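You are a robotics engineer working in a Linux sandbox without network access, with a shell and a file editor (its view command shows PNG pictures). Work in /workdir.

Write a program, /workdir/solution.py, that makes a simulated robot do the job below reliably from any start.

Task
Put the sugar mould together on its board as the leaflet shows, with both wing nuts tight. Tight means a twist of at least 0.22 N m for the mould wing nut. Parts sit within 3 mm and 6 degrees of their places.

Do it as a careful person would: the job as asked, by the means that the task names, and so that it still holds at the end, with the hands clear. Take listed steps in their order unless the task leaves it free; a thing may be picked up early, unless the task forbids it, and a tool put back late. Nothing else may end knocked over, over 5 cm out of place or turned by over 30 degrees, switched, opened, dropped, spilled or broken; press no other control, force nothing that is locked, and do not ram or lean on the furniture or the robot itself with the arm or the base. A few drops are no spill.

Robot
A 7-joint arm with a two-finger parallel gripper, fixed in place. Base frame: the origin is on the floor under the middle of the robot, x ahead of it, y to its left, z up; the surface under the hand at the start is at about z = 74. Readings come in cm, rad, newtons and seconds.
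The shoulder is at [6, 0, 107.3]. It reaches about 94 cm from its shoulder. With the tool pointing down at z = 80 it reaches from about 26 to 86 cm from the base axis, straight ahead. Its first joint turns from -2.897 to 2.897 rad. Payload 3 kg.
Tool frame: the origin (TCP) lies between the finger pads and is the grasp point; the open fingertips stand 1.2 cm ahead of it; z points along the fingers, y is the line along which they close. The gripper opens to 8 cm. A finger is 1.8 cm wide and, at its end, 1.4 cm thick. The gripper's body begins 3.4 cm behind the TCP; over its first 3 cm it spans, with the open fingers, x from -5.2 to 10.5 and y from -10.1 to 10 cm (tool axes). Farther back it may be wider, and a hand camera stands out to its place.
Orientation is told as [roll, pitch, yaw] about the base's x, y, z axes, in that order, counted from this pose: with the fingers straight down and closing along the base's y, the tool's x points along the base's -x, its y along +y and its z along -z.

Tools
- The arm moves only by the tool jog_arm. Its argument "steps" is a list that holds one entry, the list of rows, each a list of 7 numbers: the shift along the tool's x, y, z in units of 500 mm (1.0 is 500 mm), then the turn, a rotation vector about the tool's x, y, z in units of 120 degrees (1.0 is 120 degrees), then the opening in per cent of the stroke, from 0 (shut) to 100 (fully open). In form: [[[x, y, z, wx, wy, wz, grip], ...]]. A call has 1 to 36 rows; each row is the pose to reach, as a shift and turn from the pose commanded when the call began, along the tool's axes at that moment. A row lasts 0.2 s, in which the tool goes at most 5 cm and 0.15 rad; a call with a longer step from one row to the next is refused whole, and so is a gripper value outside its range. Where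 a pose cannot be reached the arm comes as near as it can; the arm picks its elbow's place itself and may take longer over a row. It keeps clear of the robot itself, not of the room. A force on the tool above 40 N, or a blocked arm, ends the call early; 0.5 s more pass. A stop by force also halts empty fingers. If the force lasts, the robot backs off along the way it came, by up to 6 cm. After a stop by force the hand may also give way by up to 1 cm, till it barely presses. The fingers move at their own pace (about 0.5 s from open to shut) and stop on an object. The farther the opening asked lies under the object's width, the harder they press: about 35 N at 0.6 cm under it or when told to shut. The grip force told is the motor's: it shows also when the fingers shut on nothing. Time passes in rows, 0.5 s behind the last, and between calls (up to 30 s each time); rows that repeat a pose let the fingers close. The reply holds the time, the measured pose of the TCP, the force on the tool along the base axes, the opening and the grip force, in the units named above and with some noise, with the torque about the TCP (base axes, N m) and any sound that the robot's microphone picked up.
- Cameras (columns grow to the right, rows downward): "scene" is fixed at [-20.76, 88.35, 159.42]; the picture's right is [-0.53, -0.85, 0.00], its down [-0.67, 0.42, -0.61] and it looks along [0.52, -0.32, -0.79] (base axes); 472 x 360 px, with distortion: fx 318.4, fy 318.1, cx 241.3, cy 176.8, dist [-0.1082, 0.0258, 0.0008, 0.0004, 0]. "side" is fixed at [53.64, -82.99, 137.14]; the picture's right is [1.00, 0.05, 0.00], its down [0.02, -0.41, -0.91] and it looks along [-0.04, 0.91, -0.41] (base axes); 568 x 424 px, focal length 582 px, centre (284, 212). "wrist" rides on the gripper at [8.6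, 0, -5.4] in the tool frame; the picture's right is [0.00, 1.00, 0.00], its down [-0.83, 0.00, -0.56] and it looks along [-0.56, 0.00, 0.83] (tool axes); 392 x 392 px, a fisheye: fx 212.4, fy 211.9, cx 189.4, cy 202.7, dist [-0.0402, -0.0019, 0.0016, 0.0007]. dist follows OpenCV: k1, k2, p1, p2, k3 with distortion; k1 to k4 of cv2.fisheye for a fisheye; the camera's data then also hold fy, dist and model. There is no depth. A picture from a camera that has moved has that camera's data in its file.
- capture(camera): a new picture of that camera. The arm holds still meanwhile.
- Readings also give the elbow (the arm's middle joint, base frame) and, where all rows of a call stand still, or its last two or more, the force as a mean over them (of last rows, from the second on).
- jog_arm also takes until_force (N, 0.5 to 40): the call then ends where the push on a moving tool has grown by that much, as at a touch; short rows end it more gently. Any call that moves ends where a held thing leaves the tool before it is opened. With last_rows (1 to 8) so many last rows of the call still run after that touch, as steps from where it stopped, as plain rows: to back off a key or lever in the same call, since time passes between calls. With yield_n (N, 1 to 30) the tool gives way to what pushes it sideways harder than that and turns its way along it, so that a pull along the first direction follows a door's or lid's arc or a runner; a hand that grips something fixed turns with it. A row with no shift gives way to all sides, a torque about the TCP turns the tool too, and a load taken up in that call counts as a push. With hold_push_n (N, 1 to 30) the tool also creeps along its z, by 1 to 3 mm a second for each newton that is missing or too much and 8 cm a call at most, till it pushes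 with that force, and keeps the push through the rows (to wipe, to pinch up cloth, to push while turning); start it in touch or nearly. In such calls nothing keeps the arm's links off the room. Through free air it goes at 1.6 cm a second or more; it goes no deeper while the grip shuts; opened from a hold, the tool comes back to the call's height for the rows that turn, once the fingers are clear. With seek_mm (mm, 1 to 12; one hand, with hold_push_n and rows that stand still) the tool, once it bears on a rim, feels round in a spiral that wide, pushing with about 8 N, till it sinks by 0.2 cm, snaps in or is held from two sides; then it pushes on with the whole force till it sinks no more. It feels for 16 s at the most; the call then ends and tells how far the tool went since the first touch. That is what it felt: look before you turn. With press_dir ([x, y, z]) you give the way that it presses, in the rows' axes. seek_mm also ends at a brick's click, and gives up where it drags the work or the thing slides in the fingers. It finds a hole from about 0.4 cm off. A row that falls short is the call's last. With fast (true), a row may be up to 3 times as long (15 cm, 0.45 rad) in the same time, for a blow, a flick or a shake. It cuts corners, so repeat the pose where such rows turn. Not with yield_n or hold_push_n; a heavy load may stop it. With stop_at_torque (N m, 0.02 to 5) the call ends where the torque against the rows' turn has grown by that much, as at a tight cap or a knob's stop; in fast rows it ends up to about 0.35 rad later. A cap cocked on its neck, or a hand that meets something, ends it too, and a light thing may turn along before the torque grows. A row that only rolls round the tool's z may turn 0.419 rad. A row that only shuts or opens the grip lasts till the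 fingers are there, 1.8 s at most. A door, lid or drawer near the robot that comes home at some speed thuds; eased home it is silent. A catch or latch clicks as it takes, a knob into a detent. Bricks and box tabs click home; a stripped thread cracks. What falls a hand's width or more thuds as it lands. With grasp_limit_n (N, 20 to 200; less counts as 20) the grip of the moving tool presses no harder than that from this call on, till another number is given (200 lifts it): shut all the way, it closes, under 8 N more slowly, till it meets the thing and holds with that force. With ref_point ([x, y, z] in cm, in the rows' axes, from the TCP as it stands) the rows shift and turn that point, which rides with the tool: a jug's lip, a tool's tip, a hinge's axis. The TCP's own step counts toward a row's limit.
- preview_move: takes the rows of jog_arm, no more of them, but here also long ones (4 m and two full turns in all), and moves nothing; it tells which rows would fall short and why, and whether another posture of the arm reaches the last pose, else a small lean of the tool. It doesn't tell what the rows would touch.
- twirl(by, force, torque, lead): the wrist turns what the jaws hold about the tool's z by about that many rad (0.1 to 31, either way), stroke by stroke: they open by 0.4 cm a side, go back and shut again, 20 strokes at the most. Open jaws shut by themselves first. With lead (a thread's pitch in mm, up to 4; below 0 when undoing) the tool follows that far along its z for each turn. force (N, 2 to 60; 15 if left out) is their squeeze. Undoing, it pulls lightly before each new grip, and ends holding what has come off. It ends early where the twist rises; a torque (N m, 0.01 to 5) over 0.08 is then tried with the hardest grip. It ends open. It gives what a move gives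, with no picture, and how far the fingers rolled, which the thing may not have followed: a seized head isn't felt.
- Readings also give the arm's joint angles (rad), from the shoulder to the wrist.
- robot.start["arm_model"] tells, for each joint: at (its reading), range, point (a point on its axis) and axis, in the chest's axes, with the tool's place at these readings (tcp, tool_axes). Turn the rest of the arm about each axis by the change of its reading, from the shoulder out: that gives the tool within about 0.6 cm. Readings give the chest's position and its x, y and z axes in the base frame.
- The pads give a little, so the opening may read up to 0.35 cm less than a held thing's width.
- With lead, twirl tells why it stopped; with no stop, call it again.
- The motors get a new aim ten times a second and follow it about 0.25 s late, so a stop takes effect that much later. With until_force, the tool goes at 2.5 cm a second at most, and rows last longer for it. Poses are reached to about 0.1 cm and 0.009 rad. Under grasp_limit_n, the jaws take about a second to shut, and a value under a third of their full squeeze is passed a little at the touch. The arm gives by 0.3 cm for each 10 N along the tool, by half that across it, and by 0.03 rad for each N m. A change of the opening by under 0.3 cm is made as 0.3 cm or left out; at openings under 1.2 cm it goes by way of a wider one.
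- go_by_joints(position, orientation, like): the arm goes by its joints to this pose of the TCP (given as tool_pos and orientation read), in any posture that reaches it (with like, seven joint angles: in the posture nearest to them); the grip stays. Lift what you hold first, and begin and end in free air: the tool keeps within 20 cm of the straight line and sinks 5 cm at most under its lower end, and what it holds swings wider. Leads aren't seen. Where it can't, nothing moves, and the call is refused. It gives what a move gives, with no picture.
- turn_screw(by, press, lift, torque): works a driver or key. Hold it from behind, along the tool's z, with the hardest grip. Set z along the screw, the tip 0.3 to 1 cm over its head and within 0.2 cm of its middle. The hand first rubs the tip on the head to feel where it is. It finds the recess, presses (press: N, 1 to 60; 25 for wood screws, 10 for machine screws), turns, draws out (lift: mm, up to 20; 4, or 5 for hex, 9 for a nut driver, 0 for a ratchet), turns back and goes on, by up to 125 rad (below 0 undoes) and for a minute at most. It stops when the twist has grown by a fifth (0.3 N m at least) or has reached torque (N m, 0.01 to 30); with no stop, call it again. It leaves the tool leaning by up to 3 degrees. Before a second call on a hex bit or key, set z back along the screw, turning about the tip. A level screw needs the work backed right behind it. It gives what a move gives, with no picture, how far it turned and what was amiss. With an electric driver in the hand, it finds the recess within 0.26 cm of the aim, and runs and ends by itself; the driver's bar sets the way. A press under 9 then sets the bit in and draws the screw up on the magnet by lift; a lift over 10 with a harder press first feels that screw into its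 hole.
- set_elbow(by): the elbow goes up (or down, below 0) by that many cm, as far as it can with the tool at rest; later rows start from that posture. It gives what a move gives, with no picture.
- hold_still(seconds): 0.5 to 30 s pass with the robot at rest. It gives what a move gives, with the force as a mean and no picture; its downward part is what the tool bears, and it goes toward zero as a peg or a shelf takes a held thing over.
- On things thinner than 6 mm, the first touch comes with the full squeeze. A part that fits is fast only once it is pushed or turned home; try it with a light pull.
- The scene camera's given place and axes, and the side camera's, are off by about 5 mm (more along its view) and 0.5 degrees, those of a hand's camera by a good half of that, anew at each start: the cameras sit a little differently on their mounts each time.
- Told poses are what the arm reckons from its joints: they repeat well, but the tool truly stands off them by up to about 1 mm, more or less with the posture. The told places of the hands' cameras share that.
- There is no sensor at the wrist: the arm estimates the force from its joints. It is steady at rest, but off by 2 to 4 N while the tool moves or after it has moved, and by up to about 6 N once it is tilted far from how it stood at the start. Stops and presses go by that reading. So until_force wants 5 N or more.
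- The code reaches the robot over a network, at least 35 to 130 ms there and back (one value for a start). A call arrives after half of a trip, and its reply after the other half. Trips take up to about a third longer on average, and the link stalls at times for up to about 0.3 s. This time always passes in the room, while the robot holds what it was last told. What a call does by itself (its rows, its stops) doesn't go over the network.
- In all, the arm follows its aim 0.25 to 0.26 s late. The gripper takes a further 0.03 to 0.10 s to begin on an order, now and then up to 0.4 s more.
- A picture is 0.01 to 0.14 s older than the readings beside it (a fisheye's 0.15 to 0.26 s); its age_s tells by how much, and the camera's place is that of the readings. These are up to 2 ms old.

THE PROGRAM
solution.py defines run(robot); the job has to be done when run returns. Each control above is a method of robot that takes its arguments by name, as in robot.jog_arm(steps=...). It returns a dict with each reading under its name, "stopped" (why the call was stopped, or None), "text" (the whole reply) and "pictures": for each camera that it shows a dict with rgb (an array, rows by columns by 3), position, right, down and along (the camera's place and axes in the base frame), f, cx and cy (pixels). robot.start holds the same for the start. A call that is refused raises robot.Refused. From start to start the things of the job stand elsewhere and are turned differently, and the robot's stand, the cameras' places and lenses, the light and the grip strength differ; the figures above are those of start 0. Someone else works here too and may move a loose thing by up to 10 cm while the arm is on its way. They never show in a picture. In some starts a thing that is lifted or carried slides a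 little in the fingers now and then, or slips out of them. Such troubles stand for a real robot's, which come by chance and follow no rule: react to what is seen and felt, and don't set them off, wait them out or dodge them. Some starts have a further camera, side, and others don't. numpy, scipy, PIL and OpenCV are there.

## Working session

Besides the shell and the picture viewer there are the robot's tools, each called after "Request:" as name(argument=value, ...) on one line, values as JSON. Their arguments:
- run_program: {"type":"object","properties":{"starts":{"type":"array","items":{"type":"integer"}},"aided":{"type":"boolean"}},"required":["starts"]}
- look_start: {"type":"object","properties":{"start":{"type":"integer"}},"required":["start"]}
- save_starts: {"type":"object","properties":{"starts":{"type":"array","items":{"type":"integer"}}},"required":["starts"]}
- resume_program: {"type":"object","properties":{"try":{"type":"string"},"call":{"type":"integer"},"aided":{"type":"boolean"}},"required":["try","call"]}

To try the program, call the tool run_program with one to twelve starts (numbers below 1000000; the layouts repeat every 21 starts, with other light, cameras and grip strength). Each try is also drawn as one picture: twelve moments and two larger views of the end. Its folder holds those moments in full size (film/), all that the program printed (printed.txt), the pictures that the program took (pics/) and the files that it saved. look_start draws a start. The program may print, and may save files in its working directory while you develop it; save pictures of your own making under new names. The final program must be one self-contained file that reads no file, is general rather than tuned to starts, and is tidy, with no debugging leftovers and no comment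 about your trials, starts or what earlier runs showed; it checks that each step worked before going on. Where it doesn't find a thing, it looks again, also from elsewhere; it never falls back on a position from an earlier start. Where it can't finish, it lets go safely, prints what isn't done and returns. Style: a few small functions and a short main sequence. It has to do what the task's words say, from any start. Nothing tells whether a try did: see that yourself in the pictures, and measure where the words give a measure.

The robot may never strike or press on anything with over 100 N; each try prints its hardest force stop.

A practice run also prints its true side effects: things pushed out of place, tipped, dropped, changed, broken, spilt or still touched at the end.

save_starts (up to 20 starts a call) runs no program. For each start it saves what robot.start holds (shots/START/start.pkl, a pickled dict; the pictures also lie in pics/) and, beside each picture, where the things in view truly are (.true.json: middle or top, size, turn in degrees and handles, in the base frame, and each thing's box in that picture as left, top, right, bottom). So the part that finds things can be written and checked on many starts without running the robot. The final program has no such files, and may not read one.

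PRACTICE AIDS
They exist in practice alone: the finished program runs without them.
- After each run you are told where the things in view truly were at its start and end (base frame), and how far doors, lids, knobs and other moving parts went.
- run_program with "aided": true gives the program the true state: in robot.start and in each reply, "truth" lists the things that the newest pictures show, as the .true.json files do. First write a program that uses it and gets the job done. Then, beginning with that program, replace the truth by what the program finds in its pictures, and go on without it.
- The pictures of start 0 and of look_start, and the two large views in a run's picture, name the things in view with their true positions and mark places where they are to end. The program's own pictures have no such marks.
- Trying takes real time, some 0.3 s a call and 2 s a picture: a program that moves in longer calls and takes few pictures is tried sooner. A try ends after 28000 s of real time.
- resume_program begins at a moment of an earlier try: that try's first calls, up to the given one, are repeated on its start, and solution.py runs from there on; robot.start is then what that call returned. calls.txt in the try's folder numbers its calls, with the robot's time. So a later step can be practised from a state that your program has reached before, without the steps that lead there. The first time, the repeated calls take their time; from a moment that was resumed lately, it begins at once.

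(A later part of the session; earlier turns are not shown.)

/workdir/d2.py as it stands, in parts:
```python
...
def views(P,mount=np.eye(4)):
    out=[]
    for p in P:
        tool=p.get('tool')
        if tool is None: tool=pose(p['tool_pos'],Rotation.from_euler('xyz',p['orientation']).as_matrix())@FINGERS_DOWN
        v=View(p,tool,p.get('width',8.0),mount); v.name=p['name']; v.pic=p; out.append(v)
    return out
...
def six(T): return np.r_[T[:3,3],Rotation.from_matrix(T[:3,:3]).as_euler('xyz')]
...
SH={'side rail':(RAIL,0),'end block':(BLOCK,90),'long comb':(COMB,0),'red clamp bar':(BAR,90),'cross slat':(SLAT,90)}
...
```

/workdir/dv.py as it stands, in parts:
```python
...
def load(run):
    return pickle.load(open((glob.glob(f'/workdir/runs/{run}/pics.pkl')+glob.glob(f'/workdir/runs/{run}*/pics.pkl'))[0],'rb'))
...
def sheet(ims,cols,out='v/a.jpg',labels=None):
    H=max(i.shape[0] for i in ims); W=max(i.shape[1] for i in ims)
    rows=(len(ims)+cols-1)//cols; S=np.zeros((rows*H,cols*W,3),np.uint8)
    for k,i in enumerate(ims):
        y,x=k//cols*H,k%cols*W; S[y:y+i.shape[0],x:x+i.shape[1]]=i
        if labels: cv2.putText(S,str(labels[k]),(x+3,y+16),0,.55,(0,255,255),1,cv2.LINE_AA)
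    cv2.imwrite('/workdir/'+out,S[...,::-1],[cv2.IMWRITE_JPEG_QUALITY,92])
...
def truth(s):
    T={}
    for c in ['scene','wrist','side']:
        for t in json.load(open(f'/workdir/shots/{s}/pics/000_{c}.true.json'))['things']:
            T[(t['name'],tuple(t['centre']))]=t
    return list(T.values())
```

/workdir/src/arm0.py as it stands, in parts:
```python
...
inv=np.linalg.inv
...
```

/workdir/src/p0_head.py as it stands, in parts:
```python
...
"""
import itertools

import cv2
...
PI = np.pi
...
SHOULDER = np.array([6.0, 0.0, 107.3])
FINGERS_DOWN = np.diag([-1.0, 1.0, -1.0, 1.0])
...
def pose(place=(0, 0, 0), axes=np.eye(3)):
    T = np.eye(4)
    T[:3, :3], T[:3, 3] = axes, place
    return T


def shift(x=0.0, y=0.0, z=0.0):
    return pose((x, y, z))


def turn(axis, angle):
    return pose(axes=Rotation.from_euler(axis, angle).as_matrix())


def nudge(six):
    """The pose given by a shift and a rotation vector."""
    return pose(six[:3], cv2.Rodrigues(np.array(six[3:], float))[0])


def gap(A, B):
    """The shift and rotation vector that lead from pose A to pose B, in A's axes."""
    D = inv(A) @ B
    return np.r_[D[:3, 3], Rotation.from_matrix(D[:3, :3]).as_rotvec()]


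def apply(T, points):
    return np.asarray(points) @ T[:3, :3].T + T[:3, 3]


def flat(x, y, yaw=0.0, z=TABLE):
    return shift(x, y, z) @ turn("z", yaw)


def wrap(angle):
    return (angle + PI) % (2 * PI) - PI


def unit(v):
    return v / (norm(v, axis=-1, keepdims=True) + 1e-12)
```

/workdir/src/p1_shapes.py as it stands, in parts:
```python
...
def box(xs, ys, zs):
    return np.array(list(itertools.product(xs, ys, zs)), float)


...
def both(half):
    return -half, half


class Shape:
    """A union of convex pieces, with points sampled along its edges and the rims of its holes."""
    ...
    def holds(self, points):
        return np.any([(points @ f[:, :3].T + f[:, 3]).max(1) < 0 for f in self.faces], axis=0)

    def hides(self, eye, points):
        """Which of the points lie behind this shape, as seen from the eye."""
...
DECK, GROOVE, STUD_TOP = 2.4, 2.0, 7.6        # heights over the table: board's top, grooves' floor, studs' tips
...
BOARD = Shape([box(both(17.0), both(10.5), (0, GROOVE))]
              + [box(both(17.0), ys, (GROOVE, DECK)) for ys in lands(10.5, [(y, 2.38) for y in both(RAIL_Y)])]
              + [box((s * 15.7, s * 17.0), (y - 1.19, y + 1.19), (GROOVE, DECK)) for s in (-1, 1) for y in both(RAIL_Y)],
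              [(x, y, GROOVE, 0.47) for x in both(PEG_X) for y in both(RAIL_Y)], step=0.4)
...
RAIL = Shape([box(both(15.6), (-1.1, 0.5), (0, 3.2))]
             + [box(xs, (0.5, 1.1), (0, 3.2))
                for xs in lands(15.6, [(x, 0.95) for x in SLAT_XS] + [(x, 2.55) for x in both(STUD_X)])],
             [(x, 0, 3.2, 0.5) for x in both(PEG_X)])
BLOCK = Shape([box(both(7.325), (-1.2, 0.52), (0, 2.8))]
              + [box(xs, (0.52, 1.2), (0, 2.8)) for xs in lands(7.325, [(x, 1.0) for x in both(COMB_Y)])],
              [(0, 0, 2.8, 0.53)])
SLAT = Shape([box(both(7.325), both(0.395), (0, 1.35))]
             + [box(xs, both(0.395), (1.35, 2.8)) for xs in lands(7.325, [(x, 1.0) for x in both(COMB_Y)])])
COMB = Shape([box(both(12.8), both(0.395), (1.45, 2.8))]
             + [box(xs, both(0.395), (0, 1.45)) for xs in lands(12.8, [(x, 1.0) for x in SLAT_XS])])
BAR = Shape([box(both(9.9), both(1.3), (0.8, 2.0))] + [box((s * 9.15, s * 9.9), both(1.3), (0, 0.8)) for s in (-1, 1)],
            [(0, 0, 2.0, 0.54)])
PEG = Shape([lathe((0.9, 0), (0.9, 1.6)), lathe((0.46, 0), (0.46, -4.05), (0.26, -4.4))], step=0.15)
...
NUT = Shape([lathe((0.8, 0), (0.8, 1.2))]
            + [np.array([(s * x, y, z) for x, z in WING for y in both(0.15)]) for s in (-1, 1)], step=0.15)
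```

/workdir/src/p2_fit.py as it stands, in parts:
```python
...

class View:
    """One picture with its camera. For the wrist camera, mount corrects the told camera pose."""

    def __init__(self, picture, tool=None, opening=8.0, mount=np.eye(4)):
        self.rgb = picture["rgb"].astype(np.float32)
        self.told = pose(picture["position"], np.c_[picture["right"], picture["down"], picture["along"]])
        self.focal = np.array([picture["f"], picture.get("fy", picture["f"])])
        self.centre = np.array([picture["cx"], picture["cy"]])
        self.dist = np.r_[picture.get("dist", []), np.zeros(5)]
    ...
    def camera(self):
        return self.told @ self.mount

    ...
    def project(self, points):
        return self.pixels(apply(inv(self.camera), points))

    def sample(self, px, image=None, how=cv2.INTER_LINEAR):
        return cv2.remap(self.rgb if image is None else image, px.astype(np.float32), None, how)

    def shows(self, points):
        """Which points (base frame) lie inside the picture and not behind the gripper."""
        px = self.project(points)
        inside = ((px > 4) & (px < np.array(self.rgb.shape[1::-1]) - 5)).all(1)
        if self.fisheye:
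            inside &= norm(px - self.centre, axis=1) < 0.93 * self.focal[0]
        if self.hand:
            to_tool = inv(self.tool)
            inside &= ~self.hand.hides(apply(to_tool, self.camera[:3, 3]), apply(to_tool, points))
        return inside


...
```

View /workdir/v/a.jpg

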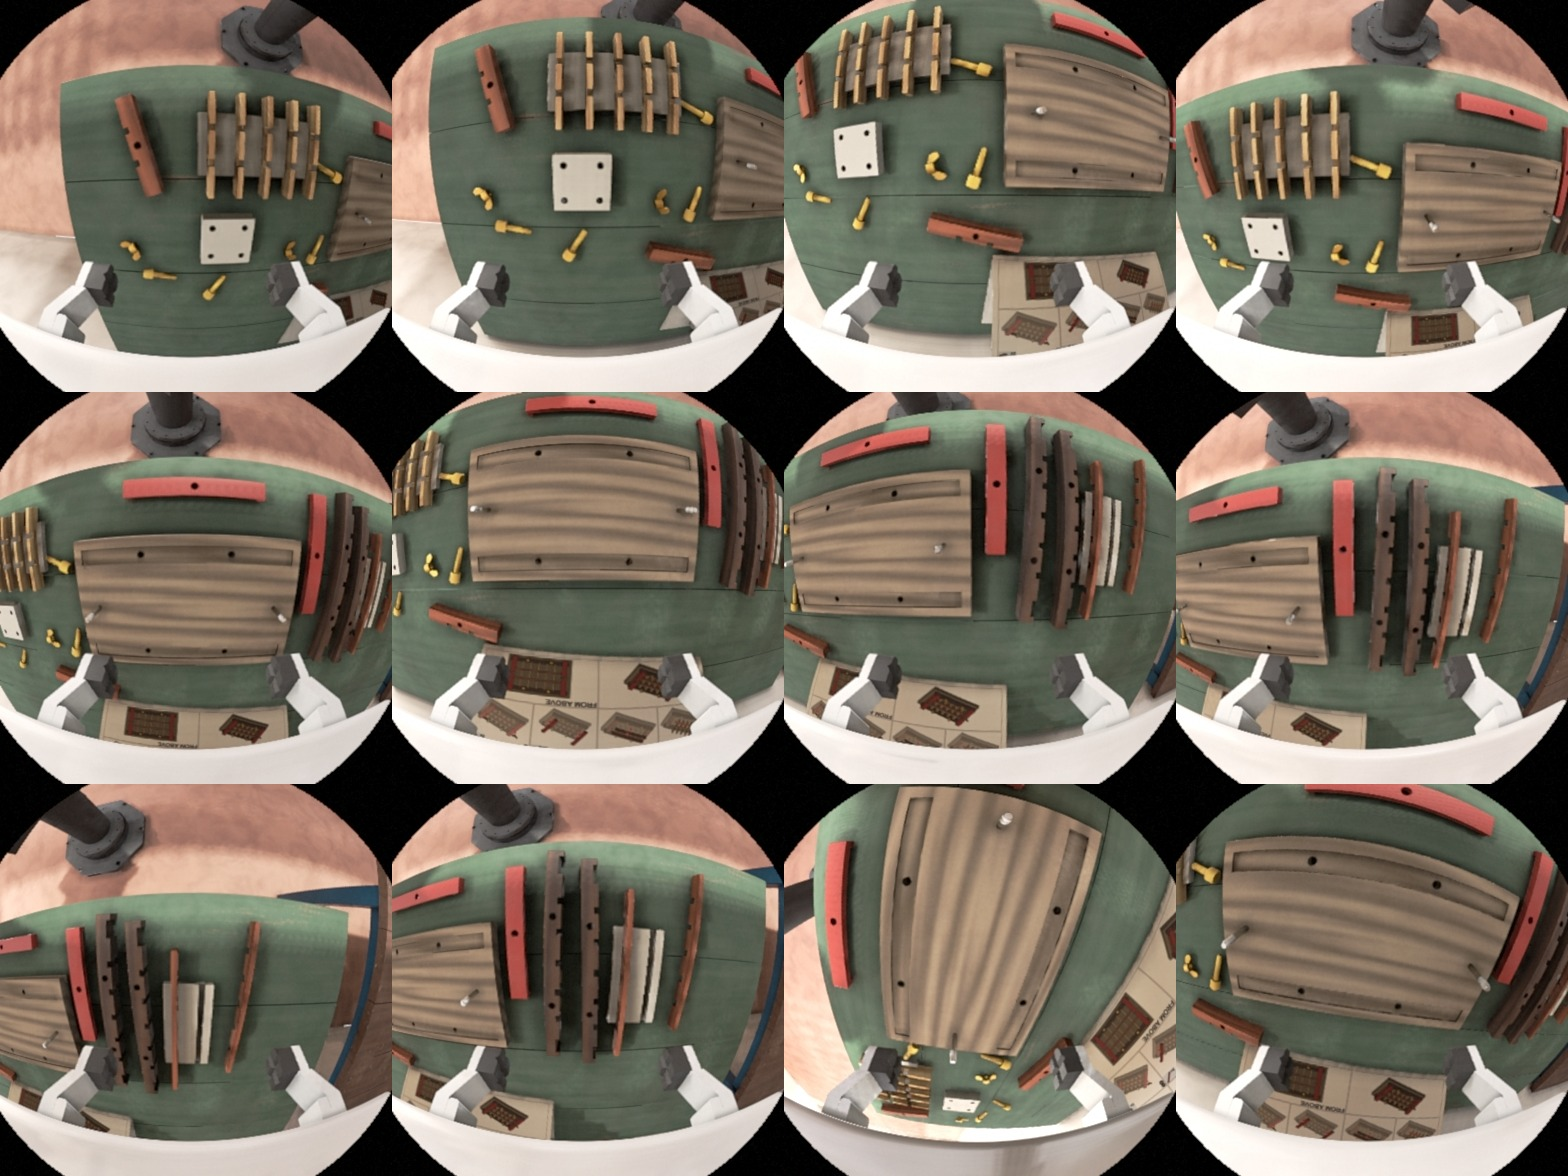

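```bash
cd /workdir; cat > /tmp/a.py <<'E'
exec(open('d2.py').read())
cal=pickle.load(open('cal.pkl','rb'))
def tints(v):
    l=np.log(cv2.GaussianBlur(v.rgb,(0,0),0.7)+6)
    t=np.dstack([l[...,0]-l[...,1],l[...,1]-l[...,2],l.mean(2)])
    g=(t[...,0]<-0.03)&(t[...,1]>-0.1)&(t[...,2]>3)&(t[...,2]<5.2)
    return t-np.median(t[g],0),np.median(t[g],0),g.mean()
S={}
for s in [0,1,2,7,8,10,12,16,17,18]:
    P=load(f'007_start{s}'); B,m=cal[s]; V=views(P,m)[:10]
    tt=[tints(v) for v in V]
    print(s,np.array([t[1] for t in tt]).mean(0),np.array([t[1] for t in tt]).std(0),np.round(min(t[2] for t in tt),2))
    for t in truth(s):
        n=t['name']
        if n in SH:
            sh,o=SH[n]; T=flat(*t['centre'][:2],np.radians(t['yaw']+o),t['foot_top_z'][0])
            x=np.linspace(-.9,.9,30)*sh.high[0]; p=np.c_[x,x*0,x*0+sh.high[2]]; p=p[sh.holds(p-[0,0,.1])&(abs(x)>.8)]
            p=apply(T,p)
        else:
            T=flat(*t['centre'][:2],np.radians(t['yaw']),t['centre'][2])@turn('x',np.radians(84))@shift(0,0,1.4)
            p=apply(T,np.c_[np.zeros((10,2)),np.linspace(-3.5,1.2,10)])
        for v,(im,_,_) in zip(V,tt):
            ok=v.shows(p)&(norm(p[:,:2]-v.camera[:2,3],axis=1)<18)
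            if ok.any(): S.setdefault(n,{}).setdefault(s,[]).append(v.sample(v.project(p[ok])[None],im)[0])
for n in S:
    A=np.vstack([np.vstack(x) for x in S[n].values()])
    print(n,np.percentile(A,[3,50,97],axis=0).T.round(2).tolist()); print('   ',np.array([np.median(np.vstack(x),0) for x in S[n].values()]).T.round(2).tolist())
E
python /tmp/a.py
```

```text
0 [-0.125  0.21   4.211] [0.007 0.003 0.068] 0.24
1 [-0.136  0.2    4.084] [0.008 0.005 0.069] 0.23
2 [-0.065  0.233  4.277] [0.006 0.005 0.072] 0.16
7 [-0.104  0.202  4.18 ] [0.007 0.006 0.058] 0.23
8 [-0.132  0.195  4.095] [0.008 0.005 0.092] 0.24
10 [-0.173  0.158  4.169] [0.008 0.004 0.065] 0.24
12 [-0.198  0.181  4.064] [0.01  0.005 0.096] 0.28
16 [-0.127  0.21   4.106] [0.008 0.004 0.113] 0.25
17 [-0.175  0.183  4.058] [0.009 0.004 0.072] 0.24
18 [-0.154  0.16   4.22 ] [0.008 0.003 0.065] 0.25
side rail [[0.31, 0.41, 0.49], [-0.12, -0.04, 0.02], [-1.93, -0.11, 0.06]]
    [[0.41999998688697815, 0.41999998688697815, 0.41999998688697815, 0.4000000059604645, 0.4099999964237213, 0.4000000059604645, 0.4099999964237213, 0.41999998688697815, 0.4099999964237213, 0.4000000059604645], [-0.029999999329447746, -0.05000000074505806, -0.03999999910593033, -0.05000000074505806, -0.03999999910593033, -0.05000000074505806, -0.05000000074505806, -0.019999999552965164, -0.03999999910593033, -0.03999999910593033], [-0.11999999731779099, -0.10000000149011612, -0.11999999731779099, -0.1599999964237213, -0.09000000357627869, -0.10999999940395355, -0.09000000357627869, -0.11999999731779099, -0.10000000149011612, -0.09000000357627869]]
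end block [[0.65, 0.74, 0.81], [0.03, 0.1, 0.16], [-0.0, 0.2, 0.37]]
    [[0.7300000190734863, 0.75, 0.7799999713897705, 0.7599999904632568, 0.7400000095367432, 0.7300000190734863, 0.7300000190734863, 0.7400000095367432, 0.7799999713897705, 0.7300000190734863], [0.09000000357627869, 0.10999999940395355, 0.10999999940395355, 0.10999999940395355, 0.10000000149011612, 0.10000000149011612, 0.10000000149011612, 0.10000000149011612, 0.10999999940395355, 0.10999999940395355], [0.23000000417232513, 0.20999999344348907, 0.1899999976158142, 0.25999999046325684, 0.1899999976158142, 0.1599999964237213, 0.20999999344348907, 0.17000000178813934, 0.23999999463558197, 0.17000000178813934]]
long comb [[0.62, 0.69, 0.76], [0.04, 0.08, 0.15], [-0.22, 0.08, 0.36]]
    [[0.6800000071525574, 0.6899999976158142, 0.6800000071525574, 0.7099999785423279, 0.6700000166893005, 0.6600000262260437, 0.7099999785423279, 0.7099999785423279, 0.7099999785423279, 0.6899999976158142], [0.07999999821186066, 0.09000000357627869, 0.07000000029802322, 0.07000000029802322, 0.07000000029802322, 0.07000000029802322, 0.07999999821186066, 0.09000000357627869, 0.09000000357627869, 0.07999999821186066], [0.07000000029802322, 0.10000000149011612, -0.009999999776482582, 0.18000000715255737, 0.009999999776482582, 0.10999999940395355, 0.10000000149011612, 0.10000000149011612, 0.11999999731779099, 0.10999999940395355]]
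red clamp bar [[0.86, 1.03, 1.17], [-0.14, -0.11, -0.08], [0.03, 0.36, 0.71]]
    [[1.059999942779541, 1.0099999904632568, 1.0700000524520874, 0.9900000095367432, 1.0199999809265137, 1.0399999618530273, 1.0499999523162842, 1.059999942779541, 1.0299999713897705, 1.0099999904632568], [-0.10999999940395355, -0.11999999731779099, -0.11999999731779099, -0.10999999940395355, -0.11999999731779099, -0.10999999940395355, -0.10999999940395355, -0.10999999940395355, -0.11999999731779099, -0.11999999731779099], [0.23999999463558197, 0.47999998927116394, 0.20000000298023224, 0.5299999713897705, 0.5199999809265137, 0.36000001430511475, 0.25, 0.23000000417232513, 0.3400000035762787, 0.5400000214576721]]
cross slat [[0.32, 0.44, 0.51], [0.13, 0.2, 0.27], [0.32, 0.66, 0.96]]
    [[0.4399999976158142, 0.4399999976158142, 0.4300000071525574, 0.4300000071525574, 0.4300000071525574, 0.41999998688697815, 0.41999998688697815, 0.44999998807907104, 0.44999998807907104, 0.4399999976158142], [0.20000000298023224, 0.1899999976158142, 0.20000000298023224, 0.20999999344348907, 0.18000000715255737, 0.18000000715255737, 0.20000000298023224, 0.20000000298023224, 0.20000000298023224, 0.20000000298023224], [0.6200000047683716, 0.6700000166893005, 0.5699999928474426, 0.6499999761581421, 0.7599999904632568, 0.6800000071525574, 0.6399999856948853, 0.6700000166893005, 0.6499999761581421, 0.6800000071525574]]
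yellow locking peg [[0.3, 0.41, 0.5], [0.49, 0.59, 0.74], [0.2, 0.64, 0.95]]
    [[0.38999998569488525, 0.4300000071525574, 0.36000001430511475, 0.4000000059604645, 0.41999998688697815, 0.36000001430511475, 0.41999998688697815, 0.44999998807907104, 0.41999998688697815, 0.41999998688697815], [0.6100000143051147, 0.5899999737739563, 0.6200000047683716, 0.5699999928474426, 0.5899999737739563, 0.6000000238418579, 0.550000011920929, 0.6000000238418579, 0.5799999833106995, 0.5699999928474426], [0.6200000047683716, 0.5400000214576721, 0.6800000071525574, 0.6499999761581421, 0.7200000286102295, 0.7300000190734863, 0.47999998927116394, 0.6399999856948853, 0.6800000071525574, 0.5699999928474426]]
```

```bash
cd /workdir; python - <<'E'
s=open('src/p2_fit.py').read()
s=s.replace('''    def shows(self, points):''','''    @functools.cached_property
    def colours(self):
        """For each of the known colours, a picture of how likely each pixel is to have it."""
        red, green, blue = np.log(cv2.GaussianBlur(self.rgb, (0, 0), 0.7) + 6).transpose(2, 0, 1)
        tint = np.dstack([red - green, green - blue, (red + green + blue) / 3])
        lit = tint[(tint[..., 2] > 3) & (tint[..., 1] > 0)]
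        tint -= np.median(lit[lit[:, 0] < np.percentile(lit[:, 0], 5) + 0.08], axis=0)
        odds = {name: 1 / (1 + (((tint - t) / (0.07, 0.06, 0.5)) ** 2).sum(2)) ** 4 for name, t in TINTS.items()}
        total = sum(odds.values())
        return {name: (o / total).astype(np.float32) for name, o in odds.items()}

    def shows(self, points):''')
s=s.replace('''class View:''','''# log(red / green), log(green / blue) and log(brightness), each counted from the table's
TINTS = {"table": (0, 0, 0), "brown": (0.41, -0.04, -0.15), "rust": (0.72, 0.09, 0.15), "red": (1.03, -0.11, 0.35),
         "beech": (0.44, 0.2, 0.65), "yellow": (0.42, 0.56, 0.5), "pale": (0.28, -0.03, 0.65)}


class View:''')
open('src/p2_fit.py','w').write(s)
s=open('src/p0_head.py').read()
s=s.replace("import itertools\n","import functools\nimport itertools\n")
open('src/p0_head.py','w').write(s)
E
cat > src/p3_find.py <<'E'


# ---------------------------------------------------------------- finding things

class Chart:
    """A map of a patch of the table, seen from above; xs and ys are its limits in the given frame."""

    def __init__(self, views, frame, xs, ys, cell=0.2):
        self.views, self.frame, self.cell = views, frame, cell
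        self.x, self.y = np.meshgrid(np.arange(*xs, cell), np.arange(*ys, cell))
        self.layers = {}

    def layer(self, height):
        """For each view: where the cells lie in its picture, and how well it sees them."""
        if height not in self.layers:
            cells = apply(self.frame, np.dstack([self.x, self.y, np.full_like(self.x, height)]))
            coarse, self.layers[height] = cells[::5, ::5], []
            for view in self.views:
                seen = view.shows(coarse.reshape(-1, 3)).reshape(coarse.shape[:2])
                steep = unit(view.camera[:3, 3] - coarse)[..., 2].clip(0)
                weight = cv2.resize(ndimage.minimum_filter(seen, 3) * steep ** 12, cells.shape[1::-1])
                self.layers[height].append((view, view.project(cells), weight))
        return self.layers[height]

    def paint(self, colour, height):
        """How well the views agree that each cell has this colour at this height."""
        layer = self.layer(height)
        total = sum(w * view.sample(px, view.colours[colour]) for view, px, w in layer)
        return (total / (sum(w for _, _, w in layer) + 1e-5)).astype(np.float32)

    def match(self, painted, shape, rests, count, rim=0.9):
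        """The best places for the shape, resting in one of the given ways, as (score, pose)."""
        reach = np.ceil((norm(shape.corners, axis=1).max() + rim) / self.cell)
        spots = np.dstack(np.meshgrid(*[np.arange(-reach, reach + 1) * self.cell] * 2, [0.0])).reshape(-1, 3)
        size, best, which = int(2 * reach + 1), np.full(painted.shape, -1.0), np.zeros(painted.shape, int)
        poses = [turn("z", a) @ rest for rest in rests for a in np.arange(0, 2 * PI, max(0.05, 2.5 / reach))]
        for k, T in enumerate(poses):
            inside = shape.hides(apply(inv(T), (0, 0, 1e4)), apply(inv(T), spots)).reshape(size, size)
            around = ~inside & (ndimage.distance_transform_edt(~inside) * self.cell < rim)
            score = cv2.filter2D(painted, -1, inside / inside.sum() - around / around.sum())
            which[score > best], best = k, np.maximum(best, score)
        peaks = np.argwhere(best == ndimage.maximum_filter(best, int(3 / self.cell)))
        peaks = sorted(map(tuple, peaks), key=lambda p: -best[p])[:count]
        return [(best[p], self.frame @ shift(self.x[p], self.y[p]) @ poses[which[p]]) for p in peaks]
E
cat > /tmp/a.py <<'E'
exec(open('d2.py').read())
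cal=pickle.load(open('cal.pkl','rb'))
ims=[]
for s in [0,12,16]:
    P=load(f'007_start{s}'); B,m=cal[s]; V=views(P,m)[:10]
    t=time.time(); C=Chart(V,B,(-60,66),(-25,40))
    M={c:C.paint(c,2.7 if c not in('yellow','table') else .9) for c in TINTS}; print(time.time()-t)
    pal=dict(table=(0,60,0),brown=(60,60,255),rust=(255,120,0),red=(255,0,120),beech=(0,255,255),yellow=(255,255,0),pale=(150,150,150))
    im=sum(M[c][...,None]*np.array(pal[c]) for c in M).clip(0,255).astype(np.uint8)[::-1]
    ims+= [im,(np.dstack([1-M['table']]*3)*255).clip(0,255).astype(np.uint8)[::-1]]
sheet(ims,2)
E
python /tmp/a.py
```

```text
1.0672996044158936
0.9273405075073242
0.9047162532806396
```

View /workdir/v/a.jpg

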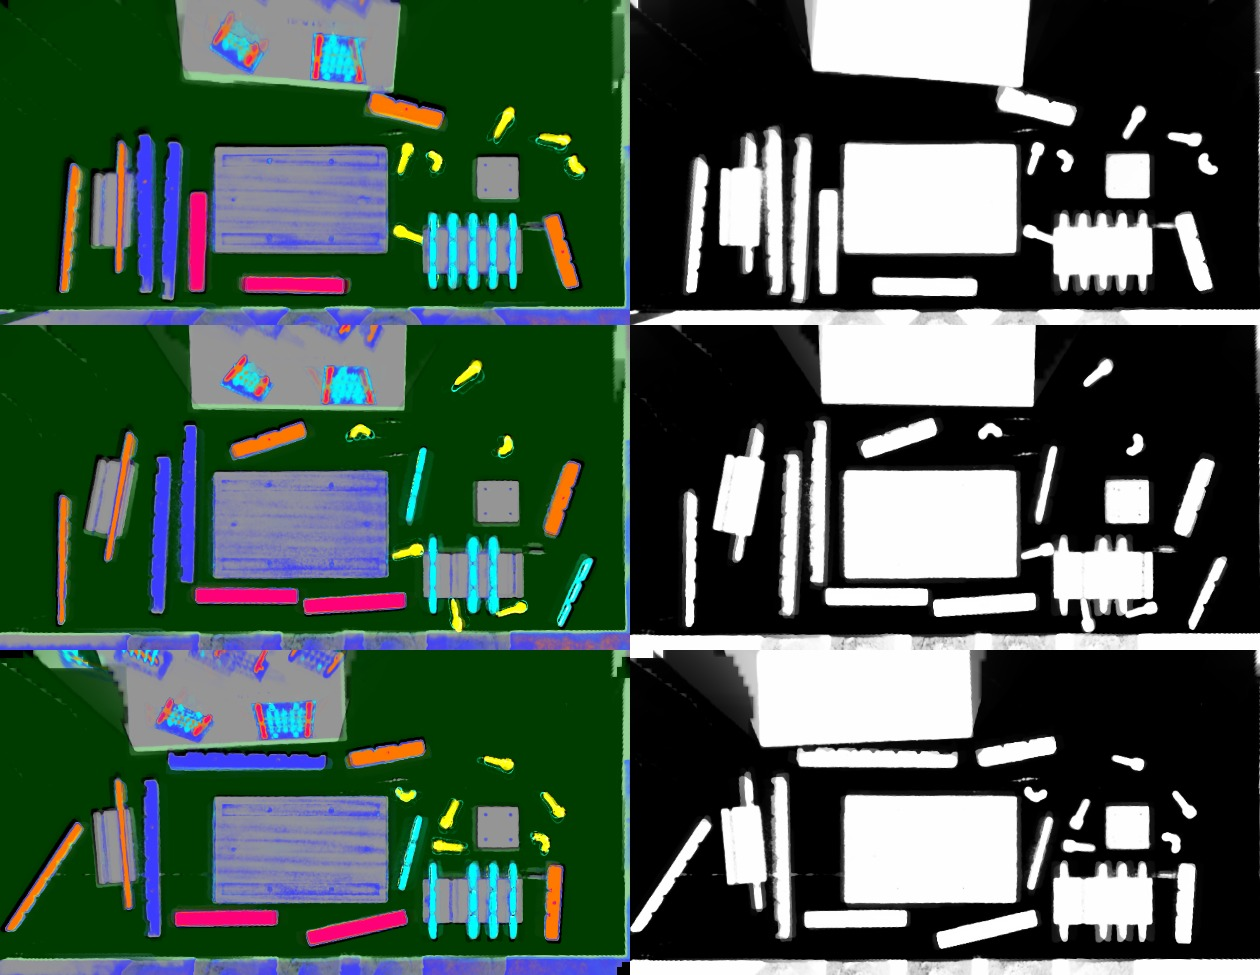

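```bash
cd /workdir; python - <<'E'
s=open('src/p1_shapes.py').read()
s+='''LEAFLET = Shape([apply(turn("x", PI / 3), box(both(21.0), (0, 29.7), (-0.3, 0)))], step=0.5)
LEAFLET_FOOT = Shape([box(both(21.0), (0, 3.0), (0, 0.5))])


@dataclass(eq=False)
class Kind:
    """A kind of part: how it looks, how it rests on the table, and how far that may differ (six freedoms)."""
    name: str
    shape: Shape
    colour: str
    count: int
    rest: np.ndarray = field(default_factory=shift)
    slack: tuple = (0.5, 0.5, 0.3, 0.01, 0.01, 0.05)


RAILS = Kind("side rail", RAIL, "brown", 2)
PEGS = Kind("locking peg", PEG, "yellow", 4, shift(z=0.9) @ turn("x", 1.462), (0.5, 0.04, 0.5, 0.01, 0.2, 0))
BLOCKS = Kind("end block", BLOCK, "rust", 2)
SLATS = Kind("cross slat", SLAT, "beech", 5, shift(z=0.2))
COMBS = Kind("long comb", COMB, "rust", 2, shift(z=0.2))
BARS = Kind("clamp bar", BAR, "red", 2)
NUTS = Kind("wing nut", NUT, "yellow", 2, shift(z=0.8) @ turn("x", PI / 2), (0.5, 0.04, 0.5, 0.05, 0.2, 0.3))
KINDS = (RAILS, PEGS, BLOCKS, SLATS, COMBS, BARS, NUTS)
'''
open('src/p1_shapes.py','w').write(s)
s=open('src/p0_head.py').read()
s=s.replace("import itertools\n","import itertools\nfrom dataclasses import dataclass, field\n")
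open('src/p0_head.py','w').write(s)
E
cat > /tmp/a.py <<'E'
exec(open('d2.py').read())
cal=pickle.load(open('cal.pkl','rb'))
for s in range(20):
    st=pickle.load(open(f'shots/{s}/start.pkl','rb')); P=st['pictures']
    tool=pose(st['tool_pos'],Rotation.from_euler('xyz',st['orientation']).as_matrix())@FINGERS_DOWN
    t=time.time()
    out=[]
    for V in ([View(P['scene']),View(P['wrist'],tool)],[View(P['scene'])]):
        C=Chart(V,flat(6,0),(-90,90),(-90,90),.6)
        r=C.match(C.paint('pale',DECK)+C.paint('brown',DECK)-C.paint('table',DECK),BOARD,[shift()],2,3)
        out+=[np.r_[r[0][0],r[1][0],six(r[0][1])[[0,1,5]]].round(2)]
    print(s,*out,six(cal[s][0])[[0,1,5]].round(2) if s in cal else '',round(time.time()-t,1))
for s in [0,1,2,7,8,10,12,16,17,18]:
    P=load(f'007_start{s}'); B,m=cal[s]; V=views(P,m)[:10]
    t=time.time(); C=Chart(V,B,(-66,66),(-25,40)); line=''
    for k in KINDS:
        top=apply(k.rest,k.shape.corners)[:,2].max()
        r=C.match(C.paint(k.colour,2.7 if k.colour!='yellow' else .9),k.shape,[k.rest],k.count+1)
        line+=k.name.split()[1]+' '+' '.join('%.2f'%x[0] for x in r)+' | '
    print(s,line,round(time.time()-t,1))
E
python /tmp/a.py
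```

```text
0 [ 1.49  0.91 42.   52.2   2.37] [ 1.51  0.93 42.   52.2   2.37] [42.03 51.95 -0.78] 2.2
1 [ 1.71  1.   31.2  48.6   2.37] [ 1.39  1.   31.2  48.6   2.37] [31.44 48.47 -0.79] 2.2
2 [ 1.28  1.07 51.   12.    1.6 ] [ 1.08  1.05 51.    9.6   1.6 ] [51.55 11.94 -1.57] 2.2
3 [ 1.53  1.19 34.8  46.2   2.37] [ 1.6   1.19 34.8  46.2   2.37]  2.2
4 [ 1.51  1.02 31.2  48.6   2.37] [ 1.3   1.02 30.   49.2   2.37]  2.2
5 [ 1.71  1.01 31.2  41.4   2.37] [ 1.16  0.99 30.   40.8   2.31]  2.1
6 [ 1.6   1.02 27.6  45.    2.37] [ 1.44  1.09 28.2  45.    2.37]  2.2
7 [ 1.27  1.   51.6  22.8   1.6 ] [ 1.25  1.04 51.6  23.4  -1.6 ] [51.56 22.01 -1.57] 2.2
8 [ 1.38  1.27 26.4  46.8   2.37] [ 1.51  0.94 26.4  46.2   2.37] [26.86 46.04 -0.79] 2.2
9 [ 1.32  1.04 36.   38.4   2.37] [ 1.3   1.04 36.   38.4   2.37]  2.1
10 [ 1.39  1.11 65.4   7.2  -1.6 ] [ 1.39  1.1  65.4   7.2   1.6 ] [66.56  6.85 -1.57] 2.2
11 [ 1.17  1.15 28.8  41.4   2.37] [ 1.28  0.94 30.   40.8   2.37]  2.2
12 [ 1.23  0.99 36.   45.    2.31] [ 1.2   0.99 36.   45.    2.37] [34.89 44.99 -0.79] 2.1
13 [ 1.07  0.97 35.4  45.6   2.24] [ 1.11  0.89 61.8  67.2   2.44]  2.2
14 [ 1.18  1.04 31.2  48.6   2.37] [ 1.08  1.02 49.8  68.4  -0.96]  2.3
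15 [ 1.6   1.05 34.8  45.    2.37] [ 1.13  1.02 34.2  46.2   2.37]  2.3
16 [ 1.3   0.72 33.6  45.6   2.37] [ 0.96  0.96 35.4  46.8   2.37] [34.98 45.01 -0.78] 2.4
17 [ 1.18  1.16 70.2  89.4   0.  ] [ 1.24  1.18 52.2  13.8   1.6 ] [51.45 12.07 -1.57] 2.3
18 [ 1.46  1.03 35.4  45.6   2.37] [ 1.53  1.05 34.8  45.6   2.37] [35.11 44.97 -0.8 ] 2.3
19 [ 1.56  1.04 34.8  37.2   2.37] [ 1.39  1.03 34.2  36.    2.37]  2.3
0 rail 0.55 0.52 0.40 | peg 0.75 0.74 0.73 0.71 0.62 | block 0.79 0.62 0.56 | slat 0.67 0.60 0.59 0.52 0.51 0.22 | comb 0.72 0.57 0.27 | bar 0.80 0.75 0.37 | nut 0.76 0.70 0.57 |  17.5
1 rail 0.61 0.60 0.40 | peg 0.77 0.76 0.75 0.68 0.64 | block 0.73 0.52 0.52 | slat 0.65 0.64 0.57 0.55 0.47 0.16 | comb 0.74 0.73 0.25 | bar 0.90 0.85 0.56 | nut 0.77 0.72 0.59 |  17.1
2 rail 0.63 0.59 0.56 | peg 0.81 0.76 0.75 0.75 0.62 | block 0.75 0.71 0.57 | slat 0.66 0.50 0.47 0.45 0.36 0.27 | comb 0.73 0.69 0.29 | bar 0.91 0.88 0.09 | nut 0.75 0.73 0.56 |  17.0
7 rail 0.69 0.46 0.41 | peg 0.76 0.74 0.73 0.73 0.64 | block 0.83 0.73 0.62 | slat 0.66 0.65 0.63 0.58 0.58 0.38 | comb 0.68 0.45 0.26 | bar 0.80 0.71 0.46 | nut 0.81 0.73 0.56 |  16.4
8 rail 0.66 0.57 0.26 | peg 0.79 0.77 0.75 0.72 0.62 | block 0.82 0.71 0.59 | slat 0.70 0.56 0.53 0.52 0.46 0.34 | comb 0.71 0.62 0.28 | bar 0.89 0.86 0.50 | nut 0.75 0.72 0.58 |  17.6
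10 rail 0.65 0.51 0.47 | peg 0.81 0.81 0.77 0.74 0.62 | block 0.78 0.67 0.54 | slat 0.66 0.62 0.61 0.58 0.55 0.19 | comb 0.77 0.63 0.26 | bar 0.89 0.85 0.61 | nut 0.78 0.78 0.57 |  17.0
12 rail 0.66 0.61 0.43 | peg 0.81 0.74 0.72 0.71 0.60 | block 0.78 0.75 0.55 | slat 0.65 0.64 0.61 0.51 0.47 0.18 | comb 0.74 0.69 0.42 | bar 0.91 0.88 0.52 | nut 0.78 0.75 0.56 |  17.5
16 rail 0.64 0.54 0.47 | peg 0.79 0.77 0.72 0.72 0.62 | block 0.83 0.77 0.60 | slat 0.66 0.63 0.62 0.56 0.47 0.19 | comb 0.74 0.61 0.28 | bar 0.89 0.84 0.12 | nut 0.75 0.73 0.58 |  16.6
17 rail 0.66 0.56 0.43 | peg 0.83 0.79 0.79 0.75 0.61 | block 0.77 0.68 0.68 | slat 0.70 0.63 0.60 0.57 0.46 0.21 | comb 0.77 0.48 0.29 | bar 0.86 0.85 0.12 | nut 0.77 0.76 0.57 |  16.9
18 rail 0.73 0.54 0.48 | peg 0.78 0.76 0.70 0.65 0.60 | block 0.71 0.70 0.55 | slat 0.64 0.63 0.60 0.46 0.39 0.38 | comb 0.71 0.65 0.23 | bar 0.88 0.81 0.11 | nut 0.79 0.73 0.57 |  16.9
```

```bash
cd /workdir; cat > src/p3_find.py <<'E'


# ---------------------------------------------------------------- finding things

class Chart:
    """A map of a patch of the table, seen from above; xs and ys are its limits in the given frame."""

    def __init__(self, views, frame, xs, ys, cell=0.2):
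        self.views, self.frame, self.cell = views, frame, cell
        self.x, self.y = np.meshgrid(np.arange(*xs, cell), np.arange(*ys, cell))
        self.layers = {}

    def cells(self, height):
        return apply(self.frame, np.dstack([self.x, self.y, np.full_like(self.x, height)]))

    def layer(self, height):
        """For each view: where the cells lie in its picture, and how well it sees them."""
        if height not in self.layers:
            cells, self.layers[height] = self.cells(height), []
            coarse = cells[::5, ::5]
            for view in self.views:
                seen = view.shows(coarse.reshape(-1, 3)).reshape(coarse.shape[:2])
                steep = unit(view.camera[:3, 3] - coarse)[..., 2].clip(0)
                weight = cv2.resize(ndimage.minimum_filter(seen, 3) * steep ** 6, cells.shape[1::-1])
                self.layers[height].append((view, view.project(cells), weight))
        return self.layers[height]

    def paint(self, colours, height):
        """How well the views agree that each cell has one of these colours at this height."""
        agree, weights = 0, 1e-4
        for view, px, weight in self.layer(height):
            agree = agree + weight * np.log1p(6 * view.sample(px, sum(view.colours[c] for c in colours)))
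            weights = weights + weight
        return (np.expm1(agree / weights) / 6).astype(np.float32)

    def match(self, painted, shape, rest, count, rim=1.3):
        """The places where the resting shape's outline best fits the paint, as (score, pose)."""
        reach = int((norm(shape.corners, axis=1).max() + rim) / self.cell) + 1
        spots = np.dstack(np.meshgrid(*[np.arange(-reach, reach + 1) * self.cell] * 2, 0.0))
        inside = shape.hides(apply(inv(rest), (0, 0, 1e4)), apply(inv(rest), spots.reshape(-1, 3)))
        inside = inside.reshape(spots.shape[:2])
        away = ndimage.distance_transform_edt(~inside) * self.cell
        around = (away > 0.25) & (away < rim)
        stencil = (inside / inside.sum() - around / around.sum()).astype(np.float32)
        best, yaws = np.full_like(painted, -1), np.zeros_like(painted)
        for yaw in np.arange(0, 2 * PI, 2.5 / reach):
            turning = cv2.getRotationMatrix2D((reach, reach), -np.degrees(yaw), 1)
            score = cv2.filter2D(painted, -1, cv2.warpAffine(stencil, turning, stencil.shape))
            yaws[score > best], best = yaw, np.maximum(best, score)
        peaks = np.argwhere(best == ndimage.maximum_filter(best, int(3 / self.cell)))
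        peaks = sorted(map(tuple, peaks), key=lambda p: -best[p])[:count]
        return [(best[p], self.frame @ flat(self.x[p], self.y[p], yaws[p], 0) @ rest) for p in peaks]
E
cat > /tmp/a.py <<'E'
exec(open('d2.py').read())
cal=pickle.load(open('cal.pkl','rb'))
for s in range(20):
    st=pickle.load(open(f'shots/{s}/start.pkl','rb')); P=st['pictures']
    tool=pose(st['tool_pos'],Rotation.from_euler('xyz',st['orientation']).as_matrix())@FINGERS_DOWN
    t=time.time()
    out=[]
    for V in ([View(P['scene']),View(P['wrist'],tool)],[View(P['wrist'],tool)]):
        C=Chart(V,flat(6,0),(-90,90),(-90,90),.6)
        r=C.match(C.paint(['pale','brown'],DECK)-C.paint(['table'],DECK),BOARD,shift(),2,3)
        out+=[np.r_[r[0][0],r[1][0],six(r[0][1])[[0,1,5]]].round(2)]
    print(s,*out,round(time.time()-t,1))
for s in [0,1,2,7,8,10,12,16,17,18]:
    P=load(f'007_start{s}'); B,m=cal[s]; V=views(P,m)[:10]
    t=time.time(); C=Chart(V,B,(-66,66),(-25,40)); line=''
    for k in KINDS:
        h={RAILS:3.1,BARS:2,PEGS:.9,NUTS:.9}.get(k,2.8)
        r=C.match(C.paint([k.colour],h),k.shape,k.rest,k.count+1)
        line+=k.name.split()[1]+' '+' '.join('%.2f'%x[0] for x in r)+' | '
    print(s,line,round(time.time()-t,1))
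E
python /tmp/a.py
```

```text
0 [ 1.45  0.92 42.   52.2  -0.77] [ 1.32  0.76 42.6  51.6   2.31] 0.9
1 [ 1.65  0.98 31.2  48.6  -0.77] [ 0.92  0.82 32.4  48.6  -0.83] 0.9
2 [ 1.29  1.05 51.   12.    1.6 ] [ 1.4   1.03 51.6  12.    1.6 ] 0.9
3 [ 1.47  1.17 34.8  46.2  -0.77] [ 1.02  0.72 90.6  -3.6   0.77] 0.9
4 [ 1.46  1.01 30.6  49.2  -0.77] [ 1.33  0.77 31.8  48.6   2.31] 0.9
5 [ 1.59  1.01 31.2  41.4  -0.77] [ 1.73  0.88 31.2  41.4  -0.77] 0.9
6 [ 1.55  0.96 27.6  45.   -0.77] [ 1.44  0.95 27.6  45.   -0.77] 0.9
7 [ 1.28  0.95 51.6  22.8   1.6 ] [ 1.5   1.08 51.   22.2  -1.6 ] 0.9
8 [ 1.39  0.93 26.4  46.8  -0.77] [ 1.03  0.66 91.2   3.    0.77] 0.9
9 [ 1.31  1.03 36.   38.4  -0.77] [  1.03   0.77  90.6  -11.4    0.77] 0.9
10 [ 1.38  1.07 65.4   7.2   1.54] [ 1.31  1.17 66.    7.2   1.6 ] 0.8
11 [ 1.15  0.93 29.4  41.4  -0.77] [ 1.07  0.77 90.6  -5.4   0.77] 0.9
12 [ 1.2   0.97 36.   45.    2.31] [ 1.08  0.79 90.6  -4.8   0.77] 0.9
13 [ 1.    0.95 35.4  45.6   2.24] [ 0.93  0.9  37.2  37.8  -2.37] 0.9
14 [ 1.09  0.98 31.2  48.6  -0.71] [ 1.01  0.83 30.6  47.4  -0.71] 0.8
15 [ 1.52  1.05 34.8  45.   -0.77] [ 1.61  0.73 34.8  45.   -0.77] 0.9
16 [ 1.2   0.84 33.6  45.6  -0.77] [ 1.43  0.82 33.6  45.6  -0.77] 0.9
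17 [ 1.18  1.18 51.6  13.8   1.6 ] [ 1.44  0.88 51.   11.4   1.6 ] 0.9
18 [ 1.45  1.01 34.8  45.6  -0.77] [ 1.05  0.94 36.   45.    2.31] 0.9
19 [ 1.48  0.97 34.8  37.2   2.37] [ 1.25  0.79 35.4  37.8  -0.77] 0.9
0 rail 0.75 0.73 0.52 | peg 0.88 0.88 0.87 0.87 0.75 | block 0.91 0.79 0.57 | slat 0.82 0.76 0.72 0.72 0.67 0.23 | comb 0.88 0.74 0.33 | bar 0.90 0.89 0.43 | nut 0.83 0.76 0.68 |  10.1
1 rail 0.77 0.76 0.51 | peg 0.83 0.83 0.83 0.80 0.73 | block 0.80 0.72 0.46 | slat 0.75 0.73 0.71 0.70 0.67 0.15 | comb 0.85 0.85 0.27 | bar 0.93 0.90 0.62 | nut 0.80 0.73 0.67 |  9.8
2 rail 0.82 0.76 0.51 | peg 0.89 0.86 0.85 0.85 0.75 | block 0.84 0.83 0.49 | slat 0.75 0.66 0.66 0.65 0.48 0.20 | comb 0.86 0.80 0.33 | bar 0.94 0.92 0.12 | nut 0.82 0.77 0.68 |  10.1
7 rail 0.87 0.74 0.57 | peg 0.88 0.87 0.86 0.86 0.73 | block 0.88 0.86 0.63 | slat 0.77 0.75 0.74 0.73 0.71 0.49 | comb 0.80 0.60 0.29 | bar 0.82 0.78 0.51 | nut 0.82 0.79 0.69 |  11.0
8 rail 0.77 0.74 0.30 | peg 0.87 0.85 0.85 0.79 0.70 | block 0.82 0.81 0.49 | slat 0.83 0.71 0.68 0.65 0.61 0.48 | comb 0.87 0.75 0.29 | bar 0.93 0.90 0.55 | nut 0.81 0.81 0.68 |  10.5
10 rail 0.77 0.68 0.64 | peg 0.88 0.86 0.84 0.83 0.68 | block 0.82 0.77 0.47 | slat 0.79 0.78 0.74 0.73 0.72 0.20 | comb 0.85 0.75 0.31 | bar 0.95 0.91 0.66 | nut 0.83 0.80 0.68 |  10.1
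12 rail 0.81 0.81 0.52 | peg 0.86 0.86 0.85 0.85 0.72 | block 0.88 0.85 0.49 | slat 0.75 0.75 0.72 0.70 0.68 0.17 | comb 0.85 0.81 0.46 | bar 0.94 0.93 0.59 | nut 0.83 0.82 0.68 |  10.1
16 rail 0.81 0.76 0.56 | peg 0.86 0.86 0.84 0.84 0.76 | block 0.88 0.87 0.55 | slat 0.79 0.74 0.73 0.71 0.69 0.17 | comb 0.88 0.75 0.30 | bar 0.94 0.93 0.32 | nut 0.84 0.77 0.68 |  10.6
17 rail 0.79 0.74 0.50 | peg 0.88 0.86 0.86 0.85 0.74 | block 0.82 0.82 0.64 | slat 0.81 0.75 0.73 0.66 0.59 0.19 | comb 0.89 0.64 0.31 | bar 0.94 0.88 0.42 | nut 0.81 0.80 0.68 |  10.3
18 rail 0.84 0.77 0.57 | peg 0.89 0.85 0.83 0.82 0.75 | block 0.79 0.79 0.47 | slat 0.76 0.75 0.74 0.68 0.48 0.44 | comb 0.89 0.76 0.25 | bar 0.92 0.84 0.13 | nut 0.82 0.77 0.70 |  10.1
```

```bash
cd /workdir; cat > src/p4_arm.py <<'E'


# ---------------------------------------------------------------- the arm

class Joints:
    """The arm's kinematics, for many postures at once."""

    def __init__(self, start, tool):
        model, chest = start["arm_model"], pose(start["chest position"], np.transpose(start["chest axes"]))
        self.at, self.tool = np.array(model["at"]), tool
        self.low, self.high = np.transpose(model["range"])
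        self.points, self.axes = apply(chest, model["point"]), unit(np.array(model["axis"]) @ chest[:3, :3].T)

    def forward(self, q):
        """The tool's pose, a point on each joint's axis, and the axes."""
        T, points, axes = np.tile(np.eye(4), (len(q), 1, 1)), [], []
        for angle, point, axis in zip((q - self.at).T, self.points, self.axes):
            points.append(T[:, :3, :3] @ point + T[:, :3, 3])
            axes.append(T[:, :3, :3] @ axis)
            step = np.tile(np.eye(4), (len(q), 1, 1))
            step[:, :3, :3] = Rotation.from_rotvec(np.outer(angle, axis)).as_matrix()
            step[:, :3, 3] = point - step[:, :3, :3] @ point
            T = T @ step
        return T @ self.tool, np.stack(points, 1), np.stack(axes, 1)

    def inverse(self, tools, seeds=None):
        """Elbow-up postures for these tool poses, and how far each keeps from the arm's limits (below 0: none)."""
        tools = np.array(tools)
        if seeds is None:
            azimuth = bearing(tools[:, :3, 3])
            heading = np.arctan2(tools[:, 1, 1] - tools[:, 1, 0], tools[:, 0, 1] - tools[:, 0, 0]) - PI / 4
            middle = (self.low[6] + self.high[6]) / 2
            seeds = np.tile([0, 0.3, 0, 1.8, 0, 1.1, 0], (len(tools), 1))
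            seeds[:, 0], seeds[:, 6] = azimuth, middle + wrap(azimuth - heading - middle)
        q, ease = np.array(seeds), np.array([1, 1, 0.1, 1, 1, 1, 1])
        for _ in range(30):
            T, points, axes = self.forward(q)
            twist = Rotation.from_matrix(tools[:, :3, :3] @ T[:, :3, :3].transpose(0, 2, 1)).as_rotvec()
            miss = np.c_[tools[:, :3, 3] - T[:, :3, 3], 20 * twist]
            J = np.dstack([np.cross(axes, T[:, None, :3, 3] - points), 20 * axes]) * ease[:, None]
            step = (J @ np.linalg.solve(J.transpose(0, 2, 1) @ J + np.eye(6), miss[..., None]))[..., 0] * ease
            q = np.clip(q + step / np.maximum(1, abs(step).max(1, keepdims=True) / 0.4), self.low, self.high)
        margin = np.minimum(q - self.low, self.high - q)
        margin[:, 3] = np.minimum(margin[:, 3], q[:, 3] - 0.47)
        return q, np.where(norm(miss, axis=1) < 0.1, margin.min(1), -1.0)


class Arm:
    """Moves the robot and keeps what it last told."""

    def __init__(self, robot):
        self.robot, self.mount, self.grip = robot, np.eye(4), 8.0
        self.note(robot.start)
        self.joints = Joints(robot.start, self.tool)

    def note(self, reply):
        self.reply, self.opening, self.q = reply, reply["gripper_width"], np.array(reply["joint angles"])
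        self.tool = pose(reply["tool_pos"], Rotation.from_euler("xyz", reply["orientation"]).as_matrix()) @ FINGERS_DOWN
        return not reply["stopped"] and "out of reach" not in reply["text"]

    def follow(self, path, **options):
        """Goes through the poses, one to a row. False if the arm was stopped or fell short."""
        for first in range(0, len(path), 36):
            steps = [gap(self.tool, T) for T in path[first:first + 36]]
            rows = [[*s[:3] / 50, *s[3:] / np.radians(120), self.grip / 0.08] for s in steps]
            if not self.note(self.robot.jog_arm(steps=[np.array(rows).tolist()], **options)):
                return False
        return True

    def move(self, *poses, step=2.5, **options):
        """Goes in straight lines through the poses and comes to rest."""
        return self.follow(line([self.tool, *poses], step) + [poses[-1]], **options)

    def set_grip(self, opening):
        self.grip = opening
        return self.follow([self.tool] * 4)

    def look(self):
        return View(self.robot.capture(camera="wrist")["pictures"]["wrist"], self.tool, self.opening, self.mount)
E
python - <<'E'
s=open('/workdir/src/p0_head.py').read()
s+='''

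def bearing(point):
    return np.arctan2(point[..., 1] - SHOULDER[1], point[..., 0] - SHOULDER[0])


def line(poses, step):
    """Poses that lead in even steps from the first pose through the others."""
    path = []
    for A, B in zip(poses, poses[1:]):
        way = gap(A, B)
        n = int(max(norm(way[:3]) / step, norm(way[3:]) / 0.12)) + 1
        path += [A @ nudge(way * (i + 1) / n) for i in range(n)]
    return path
'''
open('/workdir/src/p0_head.py','w').write(s)
E
cat > mk.sh <<'E'
#!/bin/sh
cat src/p[0-9]*.py "$@" > solution.py
E
cat > src/x2.py <<'E'


def run(robot):
    np.set_printoptions(precision=2,suppress=True,linewidth=200)
    a=Arm(robot); J=a.joints
    def go(T):
        q,m=J.inverse([T])
        if m[0]<0: print('  no ik',q[0]); return
        n=int(max(abs(q[0]-a.q).max()/.1,norm(T[:3,3]-a.tool[:3,3])/3.5))+2
        s=np.linspace(0,1,n+1)[1:]; P=J.forward(a.q+s[:,None]*(q[0]-a.q))[0]
        P[:,:3,3]=a.tool[:3,3]+s[:,None]*(T[:3,3]-a.tool[:3,3]); P[-1]=T
        ok=a.move(*P,step=4.5)
        print(ok,'pred',q[0],'%.2f'%m[0],'got',a.q,'err %.2f %.3f'%(norm(gap(T,a.tool)[:3]),norm(gap(T,a.tool)[3:])),'t',a.reply['time_s'],a.reply['contact_force'])
    p=(50,-8,92)
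    for tilt in (1.05,1.45):
      for h in (0,.8,1.2,1.57,2.2,2.8,-2.8,-2.2,-1.57,-1.2,-.8):
        print(tilt,h,end=' ')
        go(shift(*p)@turn('z',h+bearing(np.array(p)))@turn('y',tilt)@FINGERS_DOWN)
        if h==2.8: go(shift(*p)@FINGERS_DOWN)
      go(shift(*p)@FINGERS_DOWN)
E
sh mk.sh src/x2.py
```

```text
(no output)
```

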